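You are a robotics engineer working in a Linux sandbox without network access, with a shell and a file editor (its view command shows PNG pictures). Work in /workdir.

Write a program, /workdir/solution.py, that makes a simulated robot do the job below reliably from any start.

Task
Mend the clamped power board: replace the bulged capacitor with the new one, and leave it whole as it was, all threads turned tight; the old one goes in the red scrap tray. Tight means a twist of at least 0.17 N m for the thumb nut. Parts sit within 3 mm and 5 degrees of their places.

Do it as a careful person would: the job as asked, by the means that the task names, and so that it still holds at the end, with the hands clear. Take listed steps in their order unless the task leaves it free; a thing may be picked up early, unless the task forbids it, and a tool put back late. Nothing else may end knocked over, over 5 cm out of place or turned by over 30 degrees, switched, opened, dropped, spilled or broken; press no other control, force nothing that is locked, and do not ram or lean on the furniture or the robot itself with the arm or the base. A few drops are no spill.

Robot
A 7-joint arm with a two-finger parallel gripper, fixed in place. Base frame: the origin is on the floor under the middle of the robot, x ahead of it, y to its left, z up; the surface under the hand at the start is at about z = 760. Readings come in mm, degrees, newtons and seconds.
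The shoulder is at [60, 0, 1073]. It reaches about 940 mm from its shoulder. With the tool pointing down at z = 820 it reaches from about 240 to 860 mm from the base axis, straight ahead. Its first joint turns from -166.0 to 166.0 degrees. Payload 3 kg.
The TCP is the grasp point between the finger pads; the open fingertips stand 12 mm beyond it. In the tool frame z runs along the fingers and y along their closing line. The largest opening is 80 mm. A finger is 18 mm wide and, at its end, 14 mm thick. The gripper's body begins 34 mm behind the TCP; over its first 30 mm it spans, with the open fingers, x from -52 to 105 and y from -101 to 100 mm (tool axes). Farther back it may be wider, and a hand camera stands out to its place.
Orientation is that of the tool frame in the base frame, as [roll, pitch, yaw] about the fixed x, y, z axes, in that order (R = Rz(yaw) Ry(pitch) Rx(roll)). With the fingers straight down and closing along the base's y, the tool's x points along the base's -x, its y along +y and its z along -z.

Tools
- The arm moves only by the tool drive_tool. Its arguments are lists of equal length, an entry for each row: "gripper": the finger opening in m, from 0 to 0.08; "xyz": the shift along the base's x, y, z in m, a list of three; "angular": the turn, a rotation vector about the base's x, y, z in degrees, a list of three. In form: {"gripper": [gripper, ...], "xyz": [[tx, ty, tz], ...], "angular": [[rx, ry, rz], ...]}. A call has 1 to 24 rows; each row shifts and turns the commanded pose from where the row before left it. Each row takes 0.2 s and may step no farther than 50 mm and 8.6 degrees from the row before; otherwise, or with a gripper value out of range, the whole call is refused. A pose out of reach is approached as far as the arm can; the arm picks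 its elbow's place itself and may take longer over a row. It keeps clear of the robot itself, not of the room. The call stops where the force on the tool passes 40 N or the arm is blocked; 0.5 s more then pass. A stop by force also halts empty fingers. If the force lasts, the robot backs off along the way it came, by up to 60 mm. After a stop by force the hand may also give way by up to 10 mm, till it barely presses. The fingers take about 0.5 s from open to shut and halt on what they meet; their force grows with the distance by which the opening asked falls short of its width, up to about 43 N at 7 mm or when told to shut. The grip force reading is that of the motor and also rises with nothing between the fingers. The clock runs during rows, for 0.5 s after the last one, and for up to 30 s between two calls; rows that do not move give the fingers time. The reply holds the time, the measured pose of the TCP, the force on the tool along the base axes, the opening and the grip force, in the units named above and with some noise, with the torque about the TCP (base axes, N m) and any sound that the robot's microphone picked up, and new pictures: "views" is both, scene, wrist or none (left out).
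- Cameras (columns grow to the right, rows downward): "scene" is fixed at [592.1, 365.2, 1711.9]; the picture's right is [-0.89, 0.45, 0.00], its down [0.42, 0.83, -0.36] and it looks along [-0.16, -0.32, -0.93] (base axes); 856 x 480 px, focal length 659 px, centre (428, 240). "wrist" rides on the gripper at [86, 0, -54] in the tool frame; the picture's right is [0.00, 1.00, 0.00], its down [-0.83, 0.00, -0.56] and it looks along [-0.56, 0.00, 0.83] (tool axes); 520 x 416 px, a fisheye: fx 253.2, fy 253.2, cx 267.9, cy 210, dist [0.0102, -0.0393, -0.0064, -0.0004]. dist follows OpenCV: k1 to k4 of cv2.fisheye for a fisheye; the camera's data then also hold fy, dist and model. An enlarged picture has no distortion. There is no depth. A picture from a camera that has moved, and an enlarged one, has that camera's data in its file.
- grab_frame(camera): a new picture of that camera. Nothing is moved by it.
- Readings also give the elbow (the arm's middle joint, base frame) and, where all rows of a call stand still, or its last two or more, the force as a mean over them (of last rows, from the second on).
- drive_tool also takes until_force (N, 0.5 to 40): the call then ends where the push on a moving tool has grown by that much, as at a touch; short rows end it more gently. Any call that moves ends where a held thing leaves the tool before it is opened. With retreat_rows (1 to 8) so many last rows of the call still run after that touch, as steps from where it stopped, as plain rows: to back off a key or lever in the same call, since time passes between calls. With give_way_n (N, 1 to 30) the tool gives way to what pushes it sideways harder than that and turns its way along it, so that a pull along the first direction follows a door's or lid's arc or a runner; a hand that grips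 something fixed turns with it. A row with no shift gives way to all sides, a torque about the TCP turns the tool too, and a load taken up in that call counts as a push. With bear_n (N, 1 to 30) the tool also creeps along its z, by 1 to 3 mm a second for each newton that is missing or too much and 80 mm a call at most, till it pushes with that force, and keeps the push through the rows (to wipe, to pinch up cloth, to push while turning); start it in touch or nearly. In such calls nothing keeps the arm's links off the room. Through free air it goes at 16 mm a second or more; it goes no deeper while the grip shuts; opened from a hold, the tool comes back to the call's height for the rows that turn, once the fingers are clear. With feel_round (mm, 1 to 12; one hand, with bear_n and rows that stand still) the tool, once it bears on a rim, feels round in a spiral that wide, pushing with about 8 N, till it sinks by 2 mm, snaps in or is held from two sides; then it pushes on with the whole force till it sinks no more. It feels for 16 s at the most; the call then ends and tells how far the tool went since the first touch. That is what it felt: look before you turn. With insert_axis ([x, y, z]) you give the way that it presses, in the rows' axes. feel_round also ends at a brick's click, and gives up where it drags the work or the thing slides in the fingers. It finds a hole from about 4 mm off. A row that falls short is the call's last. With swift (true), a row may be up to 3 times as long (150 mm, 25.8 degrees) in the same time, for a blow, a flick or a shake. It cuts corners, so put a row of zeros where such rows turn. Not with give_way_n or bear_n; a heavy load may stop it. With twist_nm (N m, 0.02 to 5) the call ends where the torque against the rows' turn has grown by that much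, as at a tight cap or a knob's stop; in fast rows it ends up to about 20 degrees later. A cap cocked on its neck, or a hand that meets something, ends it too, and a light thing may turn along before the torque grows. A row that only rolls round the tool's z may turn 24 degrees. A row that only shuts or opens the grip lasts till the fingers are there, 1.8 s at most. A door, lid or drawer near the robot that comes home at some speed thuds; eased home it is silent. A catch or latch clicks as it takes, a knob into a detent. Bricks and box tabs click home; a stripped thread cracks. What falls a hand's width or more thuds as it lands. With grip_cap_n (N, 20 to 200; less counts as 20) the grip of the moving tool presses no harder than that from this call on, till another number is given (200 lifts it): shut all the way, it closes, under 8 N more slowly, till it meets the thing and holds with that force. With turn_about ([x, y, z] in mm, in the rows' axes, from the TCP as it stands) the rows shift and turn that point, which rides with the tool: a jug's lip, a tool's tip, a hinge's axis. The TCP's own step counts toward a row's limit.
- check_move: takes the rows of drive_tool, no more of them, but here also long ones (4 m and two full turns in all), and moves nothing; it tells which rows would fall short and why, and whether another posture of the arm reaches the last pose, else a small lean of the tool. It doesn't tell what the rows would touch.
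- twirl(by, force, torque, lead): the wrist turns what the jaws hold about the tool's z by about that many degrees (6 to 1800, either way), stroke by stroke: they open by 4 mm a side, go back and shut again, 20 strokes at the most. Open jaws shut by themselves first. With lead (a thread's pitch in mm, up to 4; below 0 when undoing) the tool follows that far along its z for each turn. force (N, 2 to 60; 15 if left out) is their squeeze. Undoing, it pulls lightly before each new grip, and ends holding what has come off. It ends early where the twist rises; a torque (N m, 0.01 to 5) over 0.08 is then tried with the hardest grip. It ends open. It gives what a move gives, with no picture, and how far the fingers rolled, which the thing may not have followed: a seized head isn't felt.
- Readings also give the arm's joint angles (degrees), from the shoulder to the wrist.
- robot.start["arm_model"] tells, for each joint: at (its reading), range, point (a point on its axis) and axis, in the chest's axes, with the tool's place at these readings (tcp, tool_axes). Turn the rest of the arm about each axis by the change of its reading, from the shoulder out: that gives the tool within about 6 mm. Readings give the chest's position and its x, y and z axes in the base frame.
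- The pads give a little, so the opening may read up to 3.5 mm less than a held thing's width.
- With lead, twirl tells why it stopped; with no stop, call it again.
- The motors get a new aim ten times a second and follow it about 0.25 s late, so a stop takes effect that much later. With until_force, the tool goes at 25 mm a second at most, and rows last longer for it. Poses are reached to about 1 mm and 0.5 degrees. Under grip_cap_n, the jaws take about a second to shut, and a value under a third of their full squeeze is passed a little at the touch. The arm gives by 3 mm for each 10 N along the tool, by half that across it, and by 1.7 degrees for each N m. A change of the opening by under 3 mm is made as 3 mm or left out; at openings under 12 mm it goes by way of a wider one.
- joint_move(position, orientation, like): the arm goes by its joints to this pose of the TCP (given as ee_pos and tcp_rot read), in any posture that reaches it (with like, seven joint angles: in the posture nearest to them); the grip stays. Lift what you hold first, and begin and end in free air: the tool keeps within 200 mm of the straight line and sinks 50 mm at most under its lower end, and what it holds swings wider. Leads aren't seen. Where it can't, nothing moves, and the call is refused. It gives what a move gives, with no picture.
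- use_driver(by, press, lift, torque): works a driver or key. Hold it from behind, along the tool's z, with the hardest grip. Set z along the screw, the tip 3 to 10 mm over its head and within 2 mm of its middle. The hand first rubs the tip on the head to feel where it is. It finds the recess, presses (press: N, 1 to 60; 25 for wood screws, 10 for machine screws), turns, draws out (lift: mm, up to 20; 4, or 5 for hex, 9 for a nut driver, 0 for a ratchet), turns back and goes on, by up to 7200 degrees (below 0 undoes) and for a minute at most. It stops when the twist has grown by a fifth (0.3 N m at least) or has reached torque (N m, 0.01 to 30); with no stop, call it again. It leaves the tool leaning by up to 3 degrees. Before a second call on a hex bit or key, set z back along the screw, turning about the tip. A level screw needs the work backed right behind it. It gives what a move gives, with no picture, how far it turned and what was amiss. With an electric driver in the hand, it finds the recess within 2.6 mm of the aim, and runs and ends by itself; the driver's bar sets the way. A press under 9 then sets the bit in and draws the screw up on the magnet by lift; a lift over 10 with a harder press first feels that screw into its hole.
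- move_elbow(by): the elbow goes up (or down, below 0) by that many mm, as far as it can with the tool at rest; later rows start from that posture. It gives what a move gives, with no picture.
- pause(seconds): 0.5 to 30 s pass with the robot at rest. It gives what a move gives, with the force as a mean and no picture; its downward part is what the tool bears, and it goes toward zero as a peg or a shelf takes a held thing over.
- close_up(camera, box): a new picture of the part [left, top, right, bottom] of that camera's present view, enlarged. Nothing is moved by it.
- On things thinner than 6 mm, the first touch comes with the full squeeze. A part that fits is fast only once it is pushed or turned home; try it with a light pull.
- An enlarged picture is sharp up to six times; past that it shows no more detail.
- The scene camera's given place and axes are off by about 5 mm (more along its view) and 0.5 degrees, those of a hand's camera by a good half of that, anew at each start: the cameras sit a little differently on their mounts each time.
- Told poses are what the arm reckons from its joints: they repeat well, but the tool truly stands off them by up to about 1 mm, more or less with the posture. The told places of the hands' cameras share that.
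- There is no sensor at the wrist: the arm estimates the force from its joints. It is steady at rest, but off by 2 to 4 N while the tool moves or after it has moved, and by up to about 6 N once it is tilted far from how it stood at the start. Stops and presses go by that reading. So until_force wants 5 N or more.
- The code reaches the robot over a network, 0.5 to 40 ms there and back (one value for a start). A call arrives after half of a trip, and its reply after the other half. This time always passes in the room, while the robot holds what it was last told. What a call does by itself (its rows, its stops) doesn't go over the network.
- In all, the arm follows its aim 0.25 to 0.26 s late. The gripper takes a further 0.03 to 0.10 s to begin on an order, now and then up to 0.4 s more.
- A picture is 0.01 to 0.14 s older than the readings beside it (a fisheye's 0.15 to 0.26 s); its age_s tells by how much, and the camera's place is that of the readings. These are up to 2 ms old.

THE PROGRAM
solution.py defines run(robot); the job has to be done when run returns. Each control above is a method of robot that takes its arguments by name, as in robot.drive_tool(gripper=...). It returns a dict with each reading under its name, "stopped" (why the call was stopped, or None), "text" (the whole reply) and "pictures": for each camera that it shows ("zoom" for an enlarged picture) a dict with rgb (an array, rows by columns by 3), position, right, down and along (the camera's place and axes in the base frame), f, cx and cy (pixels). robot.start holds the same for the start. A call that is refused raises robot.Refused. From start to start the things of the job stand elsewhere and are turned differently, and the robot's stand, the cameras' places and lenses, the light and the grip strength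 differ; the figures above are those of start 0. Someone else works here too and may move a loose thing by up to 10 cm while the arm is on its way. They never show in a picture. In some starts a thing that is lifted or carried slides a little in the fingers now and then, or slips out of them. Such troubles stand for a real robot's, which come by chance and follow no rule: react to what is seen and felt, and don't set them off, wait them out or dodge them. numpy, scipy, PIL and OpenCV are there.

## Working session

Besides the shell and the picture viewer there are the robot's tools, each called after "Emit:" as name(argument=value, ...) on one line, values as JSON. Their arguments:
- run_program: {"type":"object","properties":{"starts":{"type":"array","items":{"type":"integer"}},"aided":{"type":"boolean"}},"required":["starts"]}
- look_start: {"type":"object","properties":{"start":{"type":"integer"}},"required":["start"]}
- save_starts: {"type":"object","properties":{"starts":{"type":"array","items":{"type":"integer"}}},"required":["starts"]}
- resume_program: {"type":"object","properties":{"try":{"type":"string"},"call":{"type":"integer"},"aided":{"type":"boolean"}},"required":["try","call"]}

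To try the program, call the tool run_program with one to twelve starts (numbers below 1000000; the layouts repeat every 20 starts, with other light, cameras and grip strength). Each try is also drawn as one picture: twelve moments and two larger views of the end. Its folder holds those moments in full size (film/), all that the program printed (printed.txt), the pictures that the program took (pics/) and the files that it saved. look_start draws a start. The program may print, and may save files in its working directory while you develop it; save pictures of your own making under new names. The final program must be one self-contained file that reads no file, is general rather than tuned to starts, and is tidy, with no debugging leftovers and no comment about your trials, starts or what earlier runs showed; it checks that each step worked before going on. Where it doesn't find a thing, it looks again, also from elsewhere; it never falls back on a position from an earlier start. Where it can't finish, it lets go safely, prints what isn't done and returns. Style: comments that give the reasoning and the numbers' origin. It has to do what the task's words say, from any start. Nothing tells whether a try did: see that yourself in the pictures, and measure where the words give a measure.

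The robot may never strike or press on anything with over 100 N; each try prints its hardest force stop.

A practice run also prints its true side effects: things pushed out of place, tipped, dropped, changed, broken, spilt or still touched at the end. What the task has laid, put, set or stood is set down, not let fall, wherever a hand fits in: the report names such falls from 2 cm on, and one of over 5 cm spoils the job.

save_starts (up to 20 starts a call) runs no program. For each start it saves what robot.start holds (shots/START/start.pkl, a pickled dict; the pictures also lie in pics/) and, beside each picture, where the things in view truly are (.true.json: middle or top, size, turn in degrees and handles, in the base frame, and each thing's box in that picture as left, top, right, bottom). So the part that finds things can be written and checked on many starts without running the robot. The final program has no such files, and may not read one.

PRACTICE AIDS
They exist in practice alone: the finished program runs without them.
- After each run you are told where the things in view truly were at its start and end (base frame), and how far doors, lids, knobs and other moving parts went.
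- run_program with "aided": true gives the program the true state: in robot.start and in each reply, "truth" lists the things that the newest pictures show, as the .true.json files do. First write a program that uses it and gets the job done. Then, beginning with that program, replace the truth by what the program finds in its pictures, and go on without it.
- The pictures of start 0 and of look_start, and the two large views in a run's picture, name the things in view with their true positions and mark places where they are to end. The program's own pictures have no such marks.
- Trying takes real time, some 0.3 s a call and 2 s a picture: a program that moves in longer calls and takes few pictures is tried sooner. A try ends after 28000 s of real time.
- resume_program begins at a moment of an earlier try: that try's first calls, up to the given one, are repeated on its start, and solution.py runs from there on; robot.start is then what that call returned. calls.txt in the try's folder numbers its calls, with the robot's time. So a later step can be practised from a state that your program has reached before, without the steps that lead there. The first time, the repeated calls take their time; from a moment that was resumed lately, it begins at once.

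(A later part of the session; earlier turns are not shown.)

View /workdir/dev/t.png

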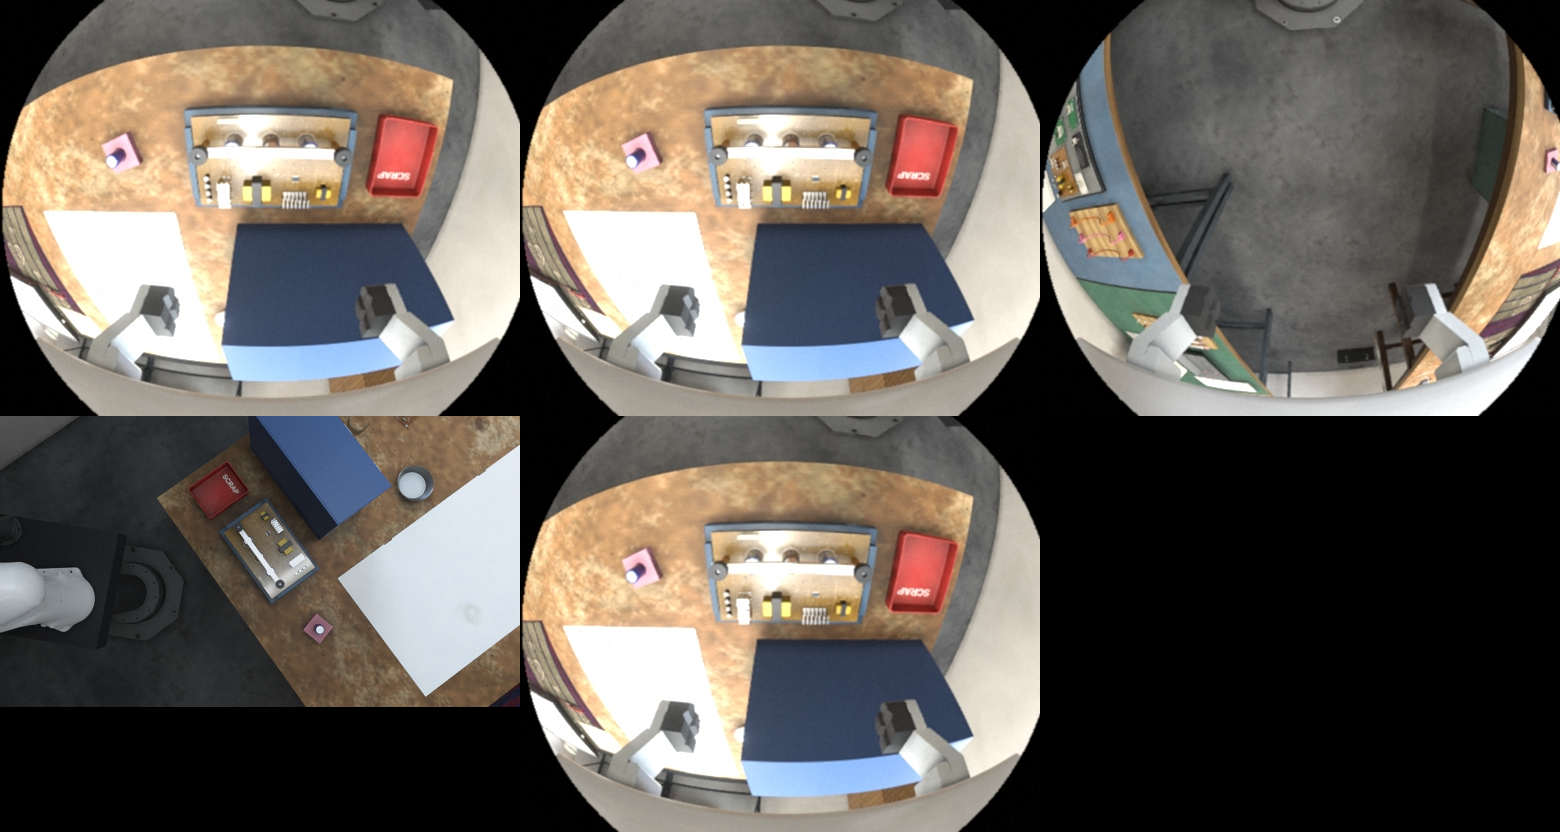

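```bash
cd /workdir; wc -l src/*.py; cat dev/mk.sh; cat src/a_head.py
```

```text
   44 src/a_head.py
  255 src/b_vision.py
   90 src/c_shapes.py
  117 src/d_find.py
  229 src/e_bench.py
  163 src/f_arm.py
  426 src/g_worker.py
  299 src/h_job.py
 1623 total
#!/bin/bash
# mk.sh [clean]
cd /workdir
if [ "$1" = clean ]; then cat src/*.py > solution.py; else cat src/*.py dev/harness.py $1 > solution.py; fi
python -m py_compile solution.py && wc -l solution.py
"""Mends the clamped power board.

The two thumb nuts are undone, the hold-down bar is lifted off, the bulged capacitor goes into
the red tray, the new one is pressed into its socket, and bar and nuts go back on.

The scene camera only tells roughly where the board is. All else is measured with the hand's
camera, by fitting the parts' outlines to its pictures. Its mount is calibrated on the nuts first.
Each part is looked at before it is taken and after it is put down. One that has slipped or has
been moved is searched for, picked up as it lies, and set right before it is used.

Lengths are in mm, angles in degrees, forces in N. The board's frame has its origin on the table
under the middle of the bar, x along the bar and y toward the board's tall parts. A part's frame
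has its origin in the middle of its top face, and z pointing out of that face.
"""

from collections import namedtuple
from itertools import product

import cv2
import numpy as np
from scipy.optimize import least_squares
from scipy.spatial.transform import Rotation

TABLE = 760.0           # the height of the work surface, as given with the robot
TIP = 12.0              # the fingertips stand this far beyond the TCP
WRIST = 210.0           # and the wrist joint this far behind it

# The sizes of the parts and their heights over the table, measured in close-up pictures.
STUD_X = 94.0           # the studs stand this far to each side of the board's origin
SOCKETS_X = (-52.0, 0.0, 52.0)
PCB_TOP, CAP_TOP, BAR_TOP, STUD_TOP, NUT_TOP = 30.0, 66.0, 74.0, 83.0, 88.0
NUT_HEIGHT, BAR_HEIGHT, CAP_HEIGHT, PIN_LENGTH = 14.0, 8.0, 36.0, 5.0
NUT_WIDTH, BAR_WIDTH, CAP_WIDTH, BAR_LENGTH = 24.0, 13.0, 25.0, 212.0
THREAD_LENGTH = 6.0     # a loose nut sits on its stud this far above its tight place
HOLDER_TOP, CAP_TOP_IN_HOLDER = 16.0, 46.0
TRAY_FLOOR, TRAY_RIM, TRAY_SIDES, HOLDER_SIDES = 4.0, 30.0, (110.0, 140.0), (60.0, 60.0)

# What else stands on and round the board, measured likewise: x from, to; y from, to; top.
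FIXTURES = [(-128, 128, -51, 121, PCB_TOP),                             # the board in its frame
            (-126, -115, -26, 94, 34), (115, 126, -26, 94, 34),         # clamps
            (-60, -20, 82, 100, 55), (60, 79, 56, 103, 55),             # heat sinks
            (-98, -73, 68, 92, 44), (-3, 41, 56, 95, 55),               # transformers
            (94, 103, 52, 99, 40), (45, 76, -37, -30, 38),              # small capacitors, connector
            (-290, 70, 165, 330, 250)]                                  # the parts cabinet
```

```bash
cd /workdir; cat src/h_job.py
```

```text
# ---------------------------------------------------------------- the job

class Repair(Worker):

    def __init__(self, robot):
        super().__init__(robot)
        self.tightened, self.scrappings = [], 0

    def steps(self):
        """Each step is a part, a test of how that part lies, and what to do while the test fails."""
        bench = self.bench
        (first, second), bar, old, new = bench.nuts, bench.bar, bench.old, bench.new

        def is_off(part):
            return not bench.over_board(part)

        return [("take off the first nut", first, is_off, self.take_off),
                ("take off the second nut", second, is_off, self.take_off),
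                ("lift off the bar", bar, is_off, self.take_off),
                ("put the bulged capacitor in the tray", old, self.is_scrapped, self.scrap),
                ("fit the new capacitor", new, self.is_home, self.plug_in),
                ("put the bar back", bar, self.is_home, self.lay_bar),
                ("tighten the first nut", first, self.is_tight, self.screw_on),
                ("tighten the second nut", second, self.is_tight, self.screw_on),
                ("see that the bulged capacitor is still in the tray", old, bench.in_tray, self.scrap)]

    def work_on(self, part, is_done, act):
        """Looks and acts by turns. Trouble only costs a round, as the next starts from what it sees.
        It gives up when the same trouble keeps coming back."""
        troubles = []
        self.stand_clear()
        for attempt in range(24):
            try:
                if self.arm.held:
                    self.park(self.arm.held)
                if attempt == 0:
                    self.remember()
                if not part.mounted:
                    self.find(part)
                    if is_done(part):
                        return
                act(part)
            except (Trouble, self.robot.Refused) as trouble:
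                troubles.append(str(trouble))
                if troubles.count(troubles[-1]) == 6:
                    raise
                print(f"Trying again: {trouble}.")
                self.shunned.append(self.goal)
                self.stand_clear()
        raise Trouble(f"the {part.name} doesn't get to its place")

    def let_go(self):
        """Ends with the hand empty and up. What it holds is set down, if need be right where it is."""
        arm = self.arm
        for act in (lambda part: self.set_down(part, self.spots_for(part)), self.set_down_here):
            try:
                if arm.held:
                    act(arm.held)
            except (Trouble, self.robot.Refused) as trouble:
                print(f"While letting go: {trouble}.")
        if not arm.held:
            arm.shift(UP * max(0, TABLE + self.HIGH - arm.pose.p[2]), 25.0, until_force=15)

    def set_down_here(self, part):
        self.arm.feel_to(np.array([*self.arm.pose.p[:2], TABLE]))
        self.release(part)

    # ------------------------------------------------------------ the survey

    def survey(self):
        bench = self.bench
        self.find_board()
        self.calibrate()
        views = [self.remember(x) for x in (-160, 160, 0)]
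        if not (bench.tray and bench.holder):
            raise Trouble("the red tray or the new capacitor's holder isn't to be seen")
        bench.new.pose = upright(bench.holder.p + UP * CAP_TOP_IN_HOLDER, bench.board.yaw)
        bench.plan, bench.wood = find_wood(views[-1], bench.board)
        self.find_bulged()
        # The bar needs the longest free place, so that is kept for it.
        bar = bench.bar
        bar.hold = next(hold for hold in bar.holds(bar.pose) if hold.use == "fitting")
        bar.in_hand = bar.hold.tool.inverse()
        choices = self.seats_for(bar, self.spots_for(bar), lambda tool: tool)
        if not choices:
            raise Trouble("there is no free place for the bar")
        bar.spot = min(choices, key=lambda c: c[0] + self.arm.strain(c[1]))[2]

    def find_board(self):
        """The board's rough frame. If the arm hides it, the arm swings aside and both cameras look again."""
        arm, bench, pictures = self.arm, self.bench, self.robot.start["pictures"]
        views, z = [View(pictures["scene"]), View(pictures["wrist"])], TABLE + self.FREE
        arm.shift(UP * max(0, z - arm.pose.p[2]), 30.0)
        for swing in (-50, 50, 0, None):
            for view in views:
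                score, board = find_board(view, (400, 0), 600, 5, np.arange(0, 360, 4))
                if score > 0.75:
                    arm.unwind(hand_at([*board((0, -30, 0))[:2], z], board.yaw - 90))
                    score, board = find_board(arm.look(), board.p, 40, 2, board.yaw + np.arange(-10, 10.1))
                if score > 0.75:
                    bench.board = board
                    return
            if swing is not None:
                arm.unwind(hand_at(polar(450, swing, z + 20), swing + 180))
                views = [arm.look(), View(self.robot.grab_frame(camera="scene")["pictures"]["scene"])]
        raise Trouble("the board isn't to be seen")

    def calibrate(self):
        """Seen from several sides, a nut only stays in its place if the camera's mount is right.
        This gives the mount's error, and the two studs as the arm reckons them."""
        arm, bench, sightings = self.arm, self.bench, []
        tops = [bench.board((x, 0, NUT_TOP)) for x in (STUD_X, -STUD_X)]

        def sight(i, reach):
            fit = self.measure(nut_shape, upright(tops[i]), (5, 5, 5, 0, 0, 0), reach)
            if fit.share > 0.55:
                told = fit.outlines[0].view.told
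                sightings.append((i, told, told.inverse()(fit.pose.p)))
                tops[i] = fit.pose.p
            return fit.share > 0.55

        # Far off to the sides of the picture, the nuts show how the camera is rolled.
        self.travel([(0, hand_at(bench.board((0, 0, 150)), bench.board.yaw - 90))])
        for i in (0, 1):
            sight(i, 16)
        for i, headings in ((1, (-90, -170, -10)), (0, (-10, -90, -170))):
            seen = 0
            for heading in headings:
                tool = hand_at([*tops[i][:2], TABLE + NUT_TOP + 32], bench.board.yaw + heading)
                if arm.turn_to(tool)[1] < 156 and self.way_to(tool):
                    arm.go(tool)
                    seen += sight(i, 12)
            if seen < 2:
                raise Trouble("a thumb nut doesn't show where it should be")

        def misfits(x):
            # The mount is good to about 3 mm and 0.3 degrees. Turns about the vertical can't tell
            # height, so the nuts' own height stands in. x[12] takes up an error of scale.
            terms = [x[:3] / 2.5, x[3:6] / 0.3, [(x[8] - TABLE - NUT_TOP) / 0.7, (x[11] - x[8]) / 0.3, x[12] / 0.005]]
            for i, told, seen_at in sightings:
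                miss = told.nudged(x[:6]).inverse()(x[6 + 3 * i:9 + 3 * i]) - seen_at * (1 + x[12])
                depth = miss @ unit(seen_at)
                terms += [(miss - depth * unit(seen_at)) / 0.12, [depth / 0.4]]
            return np.concatenate(terms)

        x = least_squares(misfits, np.r_[np.zeros(6), tops[0], tops[1], 0], loss="soft_l1", f_scale=2, x_scale="jac").x
        studs = x[6:12].reshape(2, 3)
        if abs(np.linalg.norm(studs[0] - studs[1]) - 2 * STUD_X) > 2:
            raise Trouble("the nuts aren't as far apart as the bar's holes")
        arm.mount_error = x[:6]
        bench.board = upright(studs.mean(axis=0) - UP * NUT_TOP, bearing(studs[0] - studs[1]))
        for nut, stud in zip(bench.nuts, studs):
            nut.pose = nut.home = upright(stud, bench.board.yaw - 90)
        bench.bar.pose = bench.bar.home = bench.board * Pose((0, 0, BAR_TOP))

    def find_bulged(self):
        """The sound capacitors are blue; the bulged one has leaked and is brown all over."""
        bench, board = self.bench, self.bench.board
        self.view_from(board((0, 0, 70)), board.yaw - 90, swing=0)
        view = self.arm.look_at(board((0, 0, 48)), 75)
        front = np.array([polar(12.4, a, z) for a in range(-140, -39, 5) for z in range(38, 60, 2)])
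        blue = [np.percentile(blueness(view.colours(board(front + (x, 0, 0)))[0]), 85) for x in SOCKETS_X]
        brownest, *others = np.argsort(blue)
        if blue[others[0]] - blue[brownest] < 0.12:
            raise Trouble("no capacitor stands out as bulged")
        bench.old.pose = bench.old.home = bench.new.home = board * Pose((SOCKETS_X[brownest], 0, CAP_TOP))
        bench.fixed = [post(board, SOCKETS_X[i], CAP_WIDTH / 2, CAP_TOP) for i in others]

    # ------------------------------------------------------------ the nuts

    @staticmethod
    def is_on_stud(nut):
        x, y, rise = nut.pose.p - nut.home.p
        return np.hypot(x, y) < 2.5 and -2 < rise < THREAD_LENGTH + 2 and nut.pose.tilt < 10

    def is_tight(self, nut):
        return nut in self.tightened and self.is_on_stud(nut) and nut.pose.p[2] < nut.home.p[2] + 2

    def turn_nut(self, nut, sign, torque):
        """Gives the nut up to two and a half turns with the hand on the stud's axis; the thread is
        M6, with a pitch of 1 mm. Gives why the turning ended and how far the fingers rolled."""
        arm = self.arm
        # The tool drifts and leans a little in the strokes, so it is set anew each time.
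        arm.settle(hand_at([*nut.home.p[:2], nut.pose.p[2] + 0.5], heading_of(arm.pose)))
        why, rolled = arm.twirl(by=900 * sign, force=25, torque=torque, lead=1.0 * sign)
        nut.pose = upright([*nut.home.p[:2], nut.pose.p[2] - sign * rolled / 360], nut.home.yaw)
        if "come off" not in why:
            arm.grip(NUT_WIDTH + 14)
            fit = self.measure(nut_shape, nut.pose, (2, 2, 4, 0, 0, 0), 6)
            nut.pose = fit.pose
            if fit.share < 0.4 or not self.is_on_stud(nut):
                raise Trouble("the nut doesn't show on its stud")
        return why, rolled

    def reach_for_stud(self, nut):
        self.arm.opening, nut.mounted = NUT_WIDTH + 14, False
        self.travel([(0.05 * abs(turn), hand_at(nut.pose.p + UP * 16, nut.home.yaw + turn)) for turn in (0, 30, -30)])

    def unscrew(self, nut):
        arm = self.arm
        self.reach_for_stud(nut)
        for _ in range(8):
            if "come off" in self.turn_nut(nut, -1, 0.6)[0]:
                nut.pose = upright(arm.pose.p - UP * 0.5, heading_of(arm.pose))
                nut.hold = Hold(nut.pose.inverse() * arm.pose, NUT_WIDTH, 0, "fitting")
                self.lift(nut)
                return
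        raise Trouble("the nut doesn't come off")

    def screw_on(self, nut):
        if self.is_on_stud(nut):
            self.reach_for_stud(nut)
            for _ in range(8):
                # 0.17 N m is asked for; the pads begin to slip at about 0.35.
                why, rolled = self.turn_nut(nut, 1, 0.26)
                if "torque asked" in why and rolled < 30 and nut.pose.p[2] < nut.home.p[2] + 1:
                    self.tightened.append(nut)
                    return
            raise Trouble("the nut doesn't get tight")
        if self.fetch(nut):
            top = nut.home.p + UP * THREAD_LENGTH
            seats = [(0.05 * abs(turn), upright(top, nut.home.yaw + turn - heading_of(nut.hold.tool))) for turn in (0, 30, -30)]
            seat = self.travel(self.seats_for(nut, seats, lambda tool: tool.shifted(UP * 25)))[2]
            self.lower_into(nut, seat, STUD_TOP + NUT_HEIGHT - NUT_TOP - THREAD_LENGTH)
            self.release(nut)

    # ------------------------------------------------------------ the other parts

    @staticmethod
    def is_home(part):
        """Within 2 mm and 4 degrees: the task's bounds, less what the measuring may be off.
        The bar is the same either way round."""
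        homes = [part.home] + [part.home * upright((0, 0, 0), 180)] * part.two_faced
        return any(np.all(np.less(part.pose.gap_to(home), (2.0, 4.0))) for home in homes)

    def fetch(self, part):
        """Takes the part for fitting. If it lies wrongly for that, it is brought one move
        nearer to lying right instead. Gives whether it is now held, ready to be fitted."""
        if self.tip_over(part):
            return False
        self.take(part)
        if part.hold.use != "fitting":
            self.park(part)
        return self.arm.held is part

    def take_off(self, part):
        if part in self.bench.nuts and self.is_on_stud(part):
            self.unscrew(part)
        else:
            self.take(part)
        self.park(part)

    def is_scrapped(self, old):
        """It is to be set down in the tray. If it fell in, a few tries are made to do that properly."""
        return self.bench.in_tray(old) and (not old.fell or self.scrappings > 4)

    def scrap(self, old):
        bench, R = self.bench, levelled(old.pose.R)
        self.scrappings += 1
        self.take(old)
        self.view_from(bench.tray.p, bench.board.yaw - 90, height=180.0)
        self.find_vessels(self.arm.look())
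        floor = bench.tray.p + UP * TRAY_FLOOR
        self.set_down(old, [(0.01 * abs(turn), old.laid(turned("z", turn) @ R, floor)) for turn in range(-180, 180, 30)])

    def plug_in(self, new):
        if not self.fetch(new):
            return
        self.travel(self.seats_for(new, [(0, new.home)], lambda tool: tool.shifted(UP * 55)))
        socket = self.measure(socket_shape, new.home.shifted(-UP * CAP_HEIGHT), (2, 2, 0.5, 0, 0, 0), 4, 18, 0)
        if socket.share < 0.4:
            raise Trouble("the socket doesn't show as free")
        seat = Pose([*socket.pose.p[:2], new.home.p[2]], new.home.R)
        # The socket's springs take about 15 N.
        self.lower_into(new, seat, PIN_LENGTH, force=24.0)
        self.release(new)

    def lay_bar(self, bar):
        if self.fetch(bar):
            homes = [(0, bar.home), (15, bar.home * upright((0, 0, 0), 180))]
            seat = self.travel(self.seats_for(bar, homes, lambda tool: tool.shifted(UP * 35)))[2]
            self.lower_into(bar, seat, STUD_TOP + BAR_HEIGHT - BAR_TOP)
            self.release(bar)


def run(robot):
    repair = Repair(robot)
    steps = repair.steps()
    try:
        repair.survey()
        while steps:
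            repair.work_on(*steps[0][1:])
            steps.pop(0)
        print("The board is mended.")
    except (Trouble, robot.Refused) as trouble:
        print(f"Stopped: {trouble}. Not done: " + "; ".join(step[0] for step in steps) + ".")
    repair.let_go()
```

```bash
cd /workdir; cat src/g_worker.py
```

```text
# ---------------------------------------------------------------- handling the parts

class Worker:
    """Finds, takes and sets down the parts, wherever and however they lie."""

    CROSSING = 100.0    # with its lowest point this far over the table, the hand clears the nuts
    HIGH = 265.0        # and at this height the cabinet
    FREE = 330.0        # a move by the joints may sink by 50 mm, so it is made this high
    PLAY = 9.0          # the fingers open this much wider than what they take

    def __init__(self, robot):
        self.robot, self.arm, self.bench = robot, Arm(robot), Bench()
        self.overviews = []
        self.goal, self.shunned = None, []

    # ------------------------------------------------------------ getting about

    def way_to(self, goal):
        """The ends of a free way across, to be reached by going straight up and left straight down."""
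        arm, part = self.arm, self.arm.held
        points = np.vstack([hand_points(arm.opening)] + ([part.in_hand(part.points)] if part else []))
        solids = self.bench.solids(part)
        for floor in (self.CROSSING, self.HIGH):
            ends = [p.shifted(UP * max(0, TABLE + floor - p(points)[:, 2].min())) for p in (arm.pose, goal)]
            across = arm.path(*ends, 32.0)
            if self.bench.gaps(np.array([p(points) for p in across[1:]]), solids).min() > 5:
                down = self.bench.gaps(np.array([p(HAND) for p in arm.path(ends[1], goal, 15.0)]), solids)
                # At most goals the hand is to go on a little.
                stops = [*across[::3], ends[1], goal, goal * Pose((0, 0, 35))]
                return ends if down.min() > 1.5 and arm.reaches(stops) else None
        return None

    def travel(self, choices):
        """Goes to the cheapest goal that can be reached. A choice is (cost, goal, ...); gives the one taken.
        Goals like those at which there was trouble cost more, so that a new try goes another way."""
        arm, refused = self.arm, []

        def likes(goal, others):
            return sum(np.all(np.less(goal.gap_to(other), (30, 12))) for other in others)

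        arm.keep_elbow_up()
        for choice in sorted(choices, key=lambda c: c[0] + arm.strain(c[1]) + 5 * likes(c[1], self.shunned)):
            self.goal = goal = choice[1]
            if len(refused) > 40 or likes(goal, refused):
                continue
            way = self.way_to(goal)
            if way is None:
                refused.append(goal)
                continue
            if way[0].p[2] > arm.pose.p[2] + 2:
                arm.shift(way[0].p - arm.pose.p, 25.0)
            arm.go(way[1])
            arm.keep_elbow_up()
            if way[1].p[2] > goal.p[2] + 2 and arm.feel_to(goal.p, force=10.0) > 4:
                raise Trouble("the hand met something on its way down")
            return choice
        raise Trouble("the hand can't get there")

    def stand_clear(self):
        """Lifts the hand over everything, and takes up the usual posture in front of the board."""
        arm, board = self.arm, self.bench.board
        try:
            arm.shift(UP * max(0, TABLE + self.FREE - arm.pose.p[2]), 25.0)
            arm.unwind(hand_at(board((0, -30, self.FREE)), board.yaw - 90))
        except Trouble as trouble:
            print(f"While standing clear: {trouble}.")

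    def view_from(self, point, heading, swing=180, height=55.0):
        """Brings the camera to point's side toward heading, or up to swing degrees from that."""
        z = max(point[2] + height, TABLE + self.CROSSING + TIP)
        self.travel([(0.04 * (abs(turn) + up) + 0.12 * np.hypot(x, y),
                      hand_at([*point[:2], z + up], heading + turn) * Pose((-x, y, 0)))
                     for turn, x, y, up in product(range(-swing, swing + 1, 30), (0, 45, 90), (0, -60, 60), (0, 50))])

    def overview(self, x=0.0):
        """From here the hand's camera takes in the board and 400 mm of table to each side."""
        board = self.bench.board
        self.view_from(board((x, -15, 0)), board.yaw - 90, swing=30, height=self.HIGH + 15)
        return self.arm.look()

    def remember(self, x=0.0):
        """Keeps an overview, to tell later what has changed. The tray and the holder are loose too."""
        self.arm.opening = 20.0
        view = self.overview(x)
        self.overviews.append((self.arm.pose, view))
        self.find_vessels(view)
        return view

    def find_vessels(self, view):
        bench = self.bench
        tray = find_reddish(view, bench.board.p, 0.7 * TRAY_RIM, TRAY_SIDES)
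        if tray and bench.tray:
            # It is first seen from close by, where its sides can't be mixed up.
            tray = upright(tray.p, bench.tray.yaw + wrap(4 * (tray.yaw - bench.tray.yaw)) / 4)
        bench.tray = tray or bench.tray
        bench.holder = find_reddish(view, bench.board.p, HOLDER_TOP, HOLDER_SIDES) or bench.holder

    # ------------------------------------------------------------ finding a part

    def measure(self, shape, guess, slack, reach, radius=22.0, under=6.0):
        """Fits shape to a close-up round guess, from which it may be up to reach mm away."""
        view = self.arm.look_at(guess((0, 0, -under)), radius + reach / 2)
        return Fit([view], shape, best_shift(view, shape, guess, reach)[0], slack)

    def picture_of(self, part, pose, margin):
        return self.arm.look_at(pose(part.middle), part.height / 2 + margin) if part.round else self.arm.look()

    def face(self, part, pose):
        """Looks from the table's front; at the bar, from its side."""
        front = self.bench.board.yaw - 90
        heading = front if part.round else front + wrap(2 * (pose.yaw - 90 - front)) / 2
        self.view_from(pose(part.middle), heading, height=55.0 if part.round else 75.0)

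    def is_still_at(self, part, pose):
        """The part's pose if it lies about as expected."""
        self.face(part, pose)
        view = self.picture_of(part, pose, 24.0)
        starts = (pose, best_shift(view, part.shape, pose, 12)[0])
        fit = best_of(part.fit([view], start, 3, 2, 1, 3) for start in starts)
        return fit.pose if fit.share > 0.65 else None

    def recognise(self, part, place):
        """The part's pose if it lies near place in any way. Clutter can pass for it from one side,
        so it has to show from others too; that also tells a capacitor's top from its foot."""
        arm, middle = self.arm, place(part.middle)
        self.face(part, place)
        views, starts = [self.picture_of(part, place, 45.0)], []
        sight = middle - views[0].camera.p
        for R, level in product(part.attitudes(place.yaw), range(0, 46 if part.round else 76, 15)):
            guess = part.laid(R, np.array([*middle[:2], TABLE + level]))
            guess = guess.shifted([*sight[:2] * (guess(part.middle) - middle)[2] / sight[2], 0])
            if self.gap_round(part, guess) < 25:
                starts.append(best_shift(views[0], part.shape, guess, 35))
        starts = [pose for pose, _ in sorted(starts, key=lambda start: -start[1]) if self.gap_round(part, pose) < 14][:30]
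        fits = [part.fit(views, pose, 4, 8, 10, 10) for pose in starts]
        fits = sorted((fit for fit in fits if self.could_be(part, fit.pose)), key=lambda fit: -fit.share)[:6]
        if not fits or fits[0].share < 0.45:
            return None
        heading = heading_of(arm.pose)
        for turn in (110, -110):
            try:
                self.view_from(fits[0].pose(part.middle), heading + turn, swing=60)
            except Trouble:
                continue
            views.append(self.picture_of(part, fits[0].pose, 30.0))
        starts = [fit.pose for fit in fits] + [part.overturned(fit.pose) for fit in fits if not part.two_faced]
        fits = [part.fit(views, pose, 3, 4, 6, 6, reaches=(28, 20, 14, 10, 7, 5, 3, 3, 2)) for pose in starts]
        fit = best_of(part.shaken(views, fit) for fit in sorted(fits, key=lambda fit: -fit.share)[:4])
        # Clutter gets up to half of an outline right, a part itself two thirds and more.
        return fit.pose if fit.share > 0.57 and self.could_be(part, fit.pose) else None

    def gap_round(self, part, pose):
        """How far the part would be from the nearest thing that it could rest on."""
        return self.bench.gaps(pose(part.points), self.bench.solids(part)).min()

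    def could_be(self, part, pose):
        """Not if that would be in mid-air, or inside the table, the board or something else that is known."""
        bench = self.bench
        free = bench.gaps(pose(part.middle), bench.solids(part)) > -1 or pose.gap_to(part.home)[0] < 10
        return free and pose(part.points)[:, 2].min() > TABLE - 4 and self.gap_round(part, pose) < 14

    def places_to_search(self, part):
        """Under where it was last, then wherever the table differs from how it looked before."""
        board = self.bench.board
        level = upright((0, 0, 0), part.pose.yaw).R
        spot = part.pose(part.middle)
        yield part.laid(level, np.array([*spot[:2], TABLE + PCB_TOP * self.bench.over_board(part)]))
        footprint = ring(7, (0,), 8) if part.round else grid(np.linspace(-100, 100, 30), (-2, 2))
        for tool, before in (self.overviews[-1], *self.overviews[2::-1]):
            self.arm.opening = 20.0
            self.travel([(0, tool)])
            self.arm.settle(tool)
            view = self.arm.look()
            self.find_vessels(view)
            changes = find_changes(before, view, board, footprint, (0,) if part.round else range(0, 180, 3))
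            # What falls, rolls or is pushed aside mostly stays near.
            changes = sorted(changes, key=lambda change: np.linalg.norm((change[1].p - spot)[:2]) / 400 - change[0])
            yield from (part.laid(pose.R, pose.p - UP * 10) for _, pose in changes)

    def find(self, part):
        self.arm.opening = 60.0
        pose = None if part.lost else self.is_still_at(part, part.pose)
        if pose is None:
            part.lost, tried = True, []
            for place in self.places_to_search(part):
                if any(np.all(np.less(place.gap_to(other), (15, 8 if not part.round else 999))) for other in tried):
                    continue
                tried.append(place)
                self.arm.opening = 60.0
                try:
                    pose = self.recognise(part, place)
                except Trouble:
                    continue
                if pose:
                    break
            else:
                raise Trouble(f"the {part.name} isn't to be found")
        part.pose, part.lost = part.named_anew(part.on_top(pose)), False
        if part is self.bench.new and part.pose.tilt < 45:
            self.find_stripe(part)

    def find_stripe(self, cap):
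        """Goes round an upright capacitor until its stripe shows."""
        for side in (-90, 0, 180, 90, -135, -45, 45, 135):
            self.view_from(cap.pose.p, cap.pose.yaw + side, swing=30)
            view = self.picture_of(cap, cap.pose, 8.0)
            near = bearing(cap.pose.inverse()(view.camera.p))
            fits = [Fit([view], keyed_cap_shape, cap.pose * upright((0, 0, 0), near + 90 + spin), (1, 1, 0.5, 0.5, 0.5, 5))
                    for spin in range(-40, 41, 5)]
            fit = max(fits, key=lambda f: f.shares.get("stripe", 0) + f.share)
            # A glint has edges too, but only the stripe is grey all across: far greener than the blue sleeve.
            stripe, beside = (np.median(view.colours(fit.pose(np.array(
                [polar(12.43, a - 90, z) for a in angles for z in range(-25, -4, 3)])))[0][:, 1])
                for angles in (range(-14, 15, 4), (-34, -29, -24, 24, 29, 34)))
            if fit.shares.get("stripe", 0) > 0.6 and stripe > 1.25 * beside:
                cap.pose = fit.pose
                return
        raise Trouble("the capacitor's stripe isn't to be seen")

    # ------------------------------------------------------------ taking and setting down

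    def refit(self, part, guess, slack, others):
        """Measures a part that lies in or just under the fingers. If it doesn't show clearly at
        guess, the fit is begun again from the other poses."""
        shape = keyed_cap_shape if part is self.bench.new and part.hold.use == "fitting" else part.shape
        views = [self.picture_of(part, guess, 16.0)]
        fit = Fit(views, shape, guess, slack)
        if fit.share < 0.75:
            fit = best_of([fit] + [Fit(views, shape, pose, slack) for pose in others])
        if not part.round:
            # The wide picture places the bar roughly, close-ups of its two holes finely.
            views += [self.arm.look_at(fit.pose((x, 0, 0)), 16.0) for x in (-STUD_X, STUD_X)]
            fit.pose = Fit(views, shape, fit.pose, slack).pose
        return best_of([fit])

    def take(self, part):
        """Takes the part in the fitting hold if there is room for that, else as best it can."""
        arm, bench = self.arm, self.bench
        solids, choices = bench.solids(part), []
        bonus = {"fitting": 20, "raising": 12 * (part is bench.new), "moving": 0}
        # Taken end to end, a capacitor gets more play, in case its pins are at the other end.
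        wishes = [(hold.cost - bonus[hold.use] + 8 * (play < self.PLAY), hold, play + 6 * (hold.width > part.width))
                  for hold, play in product(part.holds(part.pose), (self.PLAY, 4.0))]
        for cost, hold, play in sorted(wishes, key=lambda wish: wish[0] + arm.strain(part.pose * wish[1].tool)):
            tool = part.pose * hold.tool
            room = bench.room(tool, hold.width, play, solids) if len(choices) < 80 else -np.inf
            if room > 0:
                choices.append((cost - room, tool * Pose((0, 0, -32)), hold, play))
        if not choices:
            raise Trouble(f"there is no room for the fingers at the {part.name}")
        arm.opening = 40.0
        _, _, part.hold, play = self.travel(choices)
        arm.opening = part.hold.width + play
        if not part.mounted:
            # A last look from close by, as it may have been moved while the hand was on its way.
            around = [part.pose.shifted(by) for by in grid((-3, -1.5, 0, 1.5, 3), (-3, -1.5, 0, 1.5, 3))]
            fit = self.refit(part, part.pose, part.slack(part.pose, 2, 0.5, 0.3, 1), around)
            if fit.share > part.least_share:
                part.pose = part.on_top(fit.pose)
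            elif not part.missed:
                # If it is found again and still doesn't show from here, something hides it.
                part.missed = True
                raise Trouble(f"the {part.name} isn't where it was a moment ago")
        part.mounted = part.missed = False
        tool = part.pose * part.hold.tool
        arm.settle(tool * Pose((0, 0, -28)))
        if arm.feel_to(tool.p, force=8.0, way=tool.R[:, 2]) > 3:
            raise Trouble(f"the fingers landed on something at the {part.name}")
        self.lift(part)

    def lift(self, part):
        """Shuts the fingers on the part, checks its width, and draws it out of its place."""
        arm = self.arm
        # Pins bear what it takes to press them home, but needn't bear the full grip.
        arm.grip(0.0, grip_cap_n=200 if part.two_faced or part.hold.width == part.width else 20)
        # A bar that was propped up may turn its diagonal to the pads. If the part reads any
        # wider, something else is caught with it.
        widest = part.hold.width + 0.5 if part.round else np.hypot(part.width, part.height)
        if not part.hold.width - 4 < arm.reply["width"] < widest:
            arm.grip(part.hold.width + self.PLAY)
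            raise Trouble(f"the fingers missed the {part.name}")
        # Shutting centres it between the pads.
        part.in_hand = arm.pose.inverse() * part.pose
        part.in_hand.p[1] -= part.in_hand(part.middle)[1]
        arm.held = part
        # A capacitor leaves its socket at some 13 N; what takes much more is caught.
        if arm.shift(UP * 22, 3.0, until_force=30):
            self.release(part)
            raise Trouble(f"the {part.name} is stuck")

    def release(self, part):
        arm = self.arm
        part.pose, part.fell, arm.held = arm.pose * part.in_hand, False, None
        arm.grip(part.hold.width + 3)
        arm.grip(part.hold.width + self.PLAY)
        arm.shift(-30 * arm.pose.R[:, 2])

    def check_hold(self, part):
        """Measures how the part sits in the fingers now. It may have slid or tipped between the pads."""
        arm = self.arm
        arm.steady()
        slid = [(arm.pose * Pose((x, 0, 0), turned("y", pitch)) * part.in_hand).shifted(-UP * sunk)
                for sunk, x, pitch in product(np.arange(-1.5, 13, 1.5), (0, -3, 3), (0, -5, 5))]
        fit = self.refit(part, arm.pose * part.in_hand, (3, 3, 3, 2, 2, 2) if part.round else (3, 1, 3, 0.5, 2, 0.5), slid)
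        if fit.share < part.least_share:
            raise Trouble(f"the {part.name} doesn't show in the fingers as it should")
        part.in_hand = arm.pose.inverse() * fit.pose
        # Past this the hand would have to lean into its neighbours.
        if part.in_hand.gap_to(part.hold.tool.inverse())[1] > 8:
            raise Trouble(f"the {part.name} has tipped too far in the fingers")

    def seats_for(self, part, poses, over, short=2.0):
        """Choices for bringing the held part over one of these poses, with room for the hand
        till the part is no more than short mm over it."""
        solids, choices = self.bench.solids(part), []
        for cost, pose in poses:
            tool = pose * part.in_hand.inverse()
            room = self.bench.room(tool.shifted(UP * short), part.hold.width, self.PLAY, solids)
            if room > 0:
                choices.append((cost - room, over(tool), pose))
        return choices

    def lower_into(self, part, seat, depth, force=5.0):
        """Lowers the held part into a fit that is depth mm deep. The fits have about 1.2 mm of
        play each way, so if it rests on the rim, it is tried again a little to each side."""
        arm = self.arm
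        self.check_hold(part)
        for offset in ((0, 0), (0, 0), (1, 0), (-1, 0), (0, 1), (0, -1), (1, 1), (-1, -1)):
            arm.go((seat * part.in_hand.inverse()).shifted(UP * (depth + 12)), 15.0)
            self.check_hold(part)
            tool = seat * Pose((*offset, 0)) * part.in_hand.inverse()
            arm.settle(tool.shifted(UP * (depth + 3)))
            # The arm gives by up to 0.4 mm for each newton.
            if arm.feel_to(tool.p, past=1 + 0.5 * force, force=force) < min(2.5, 0.6 * depth):
                return
            arm.shift(UP * 8, 4.0)
        raise Trouble(f"the {part.name} doesn't go in")

    def spots_for(self, part):
        """Poses on the bare table where the part could lie as it lay before, each with a cost."""
        bench, R = self.bench, levelled(part.pose.R)
        free, solids = bench.free_space(part), bench.solids(part)
        places = bench.board(grid(np.arange(-300, 381, 20), np.arange(-120, 161, 5)))
        # If this hold is only good for moving it, there has to be room for a better one next time.
        wanted = ("fitting", "raising") if part is bench.new else ("fitting",)
        better = [hold for hold in part.holds(Pose(R=R)) if hold.use in wanted and part.hold.use != "fitting"]
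        better = sorted(better, key=lambda hold: hold.cost)[:4]
        for heading in range(0, 360, 45):
            turn = wrap(bench.board.yaw + heading - heading_of(Pose(R=R) * part.in_hand.inverse()))
            shape = part.laid(turned("z", turn) @ R, np.zeros(3))
            space = free(places[:, None] + shape(part.points)).min(axis=1)
            costs = 0.02 * np.linalg.norm(places - part.pose(part.middle), axis=1) - 0.3 * np.minimum(space, 36)
            ranking = costs + 0.1 * np.maximum(0, 380 - np.hypot(*places.T[:2]))
            for i in [i for i in np.argsort(ranking) if space[i] > 15][:120:4]:
                pose, cost = shape.shifted(places[i]), costs[i] + 0.01 * abs(turn)
                cost += min((2 * self.arm.strain(pose * hold.tool) - bench.room(pose * hold.tool, hold.width, self.PLAY, solids)
                             for hold in better), default=0)
                if cost < np.inf:
                    yield cost, pose

    def set_down(self, part, poses):
        """Sets the held part down at the best of these poses."""
        arm, poses = self.arm, list(poses)
        # In a leaning hold the fingertips may reach a little lower than the part.
        for short in (2.0, 10.0):
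            choices = self.seats_for(part, poses, lambda tool: tool.shifted(UP * 20), short)
            if choices:
                break
        pose = self.travel(choices)[2]
        # It may have slid down in the fingers by a centimetre.
        if arm.feel_to((pose * part.in_hand.inverse()).p, past=8.0) > 14:
            self.bench.fixed.append(part.solid(pose))
            raise Trouble(f"the {part.name} landed on something")
        self.release(part)

    def park(self, part):
        """Gets the held part out of the hand: the new capacitor upright in its holder if the hold
        allows that, anything else on the table."""
        bench = self.bench
        if part is bench.new:
            top = bench.holder.p + UP * CAP_TOP_IN_HOLDER
            # The camera sees past the capacitor to the holder only while the hand stands back.
            choices = self.seats_for(part, [(0, upright(top, yaw)) for yaw in range(0, 360, 15)],
                                     lambda tool: (tool * Pose((0, 0, -60))).shifted(UP * 25))
            if choices:
                seat = self.travel(choices)[2]
                recess = self.measure(recess_shape, upright(bench.holder.p + UP * HOLDER_TOP), (2, 2, 1, 0, 0, 0), 15)
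                if recess.share > 0.4:
                    top = recess.pose.p + UP * (CAP_TOP_IN_HOLDER - HOLDER_TOP)
                    self.lower_into(part, Pose(top, seat.R), HOLDER_TOP + CAP_HEIGHT + PIN_LENGTH - CAP_TOP_IN_HOLDER)
                    self.release(part)
                    return
        self.set_down(part, self.spots_for(part))

    def tip_over(self, part):
        """A nut or bar on its edge, or a capacitor on its head, is tipped over if it stands on the
        table with room round it. Pushed from the side it would only slide, so the fingertips press
        on the edge of its top and draw that over its foot. Gives whether that was done."""
        arm, bench, corners = self.arm, self.bench, part.pose(part.points)
        if part.pose.tilt < (45 if part.two_faced else 135) or corners[:, 2].min() > TABLE + 3:
            return False
        free, solids, middle = bench.free_space(part), bench.solids(part), part.pose(part.middle)
        tall, thick = (part.width, part.height) if part.two_faced else (part.height, part.width)
        choices = []
        for way in (bearing(part.pose.R[:, 2]) + np.array([0, 180]) if part.two_faced else range(0, 360, 45)):
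            foot = upright([*middle[:2], TABLE], way) * Pose((thick / 2, 0, 0))
            # Each of the parts falls at 30 to 35 degrees. A fingertip's edge is 9 mm from the tool's axis.
            # With the touch a sixth of its height from the edge, little friction is needed at the foot.
            swing = [foot(turned("y", angle) @ (-tall / 6, 0, tall) + (9, 0, TIP)) for angle in range(0, 43, 6)]
            space = min(free(corners + polar(reach, way, 0)).min() for reach in (-tall, tall + 5))
            for heading in (way, way + 180):
                room = min(bench.room(hand_at(point, heading), 0.0, 0.0, solids) for point in swing[::7])
                if room > 0 and space > 5:
                    choices.append((-room - 0.2 * min(space, 40), hand_at(swing[0] + UP * 8, heading), swing))
        if choices:
            arm.opening = 0.0
            _, over, swing = self.travel(choices)
            arm.settle(over)
            if arm.feel_to(swing[0], past=4.0, force=5.0) < 3:
                # 2 mm past the touch, the arm presses with about 7 N.
                arm.drive([Pose(swing[0] + UP * 2), *map(Pose, swing)], rest=1)
            arm.shift(UP * 30)
            part.lost = True
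        return bool(choices)
```

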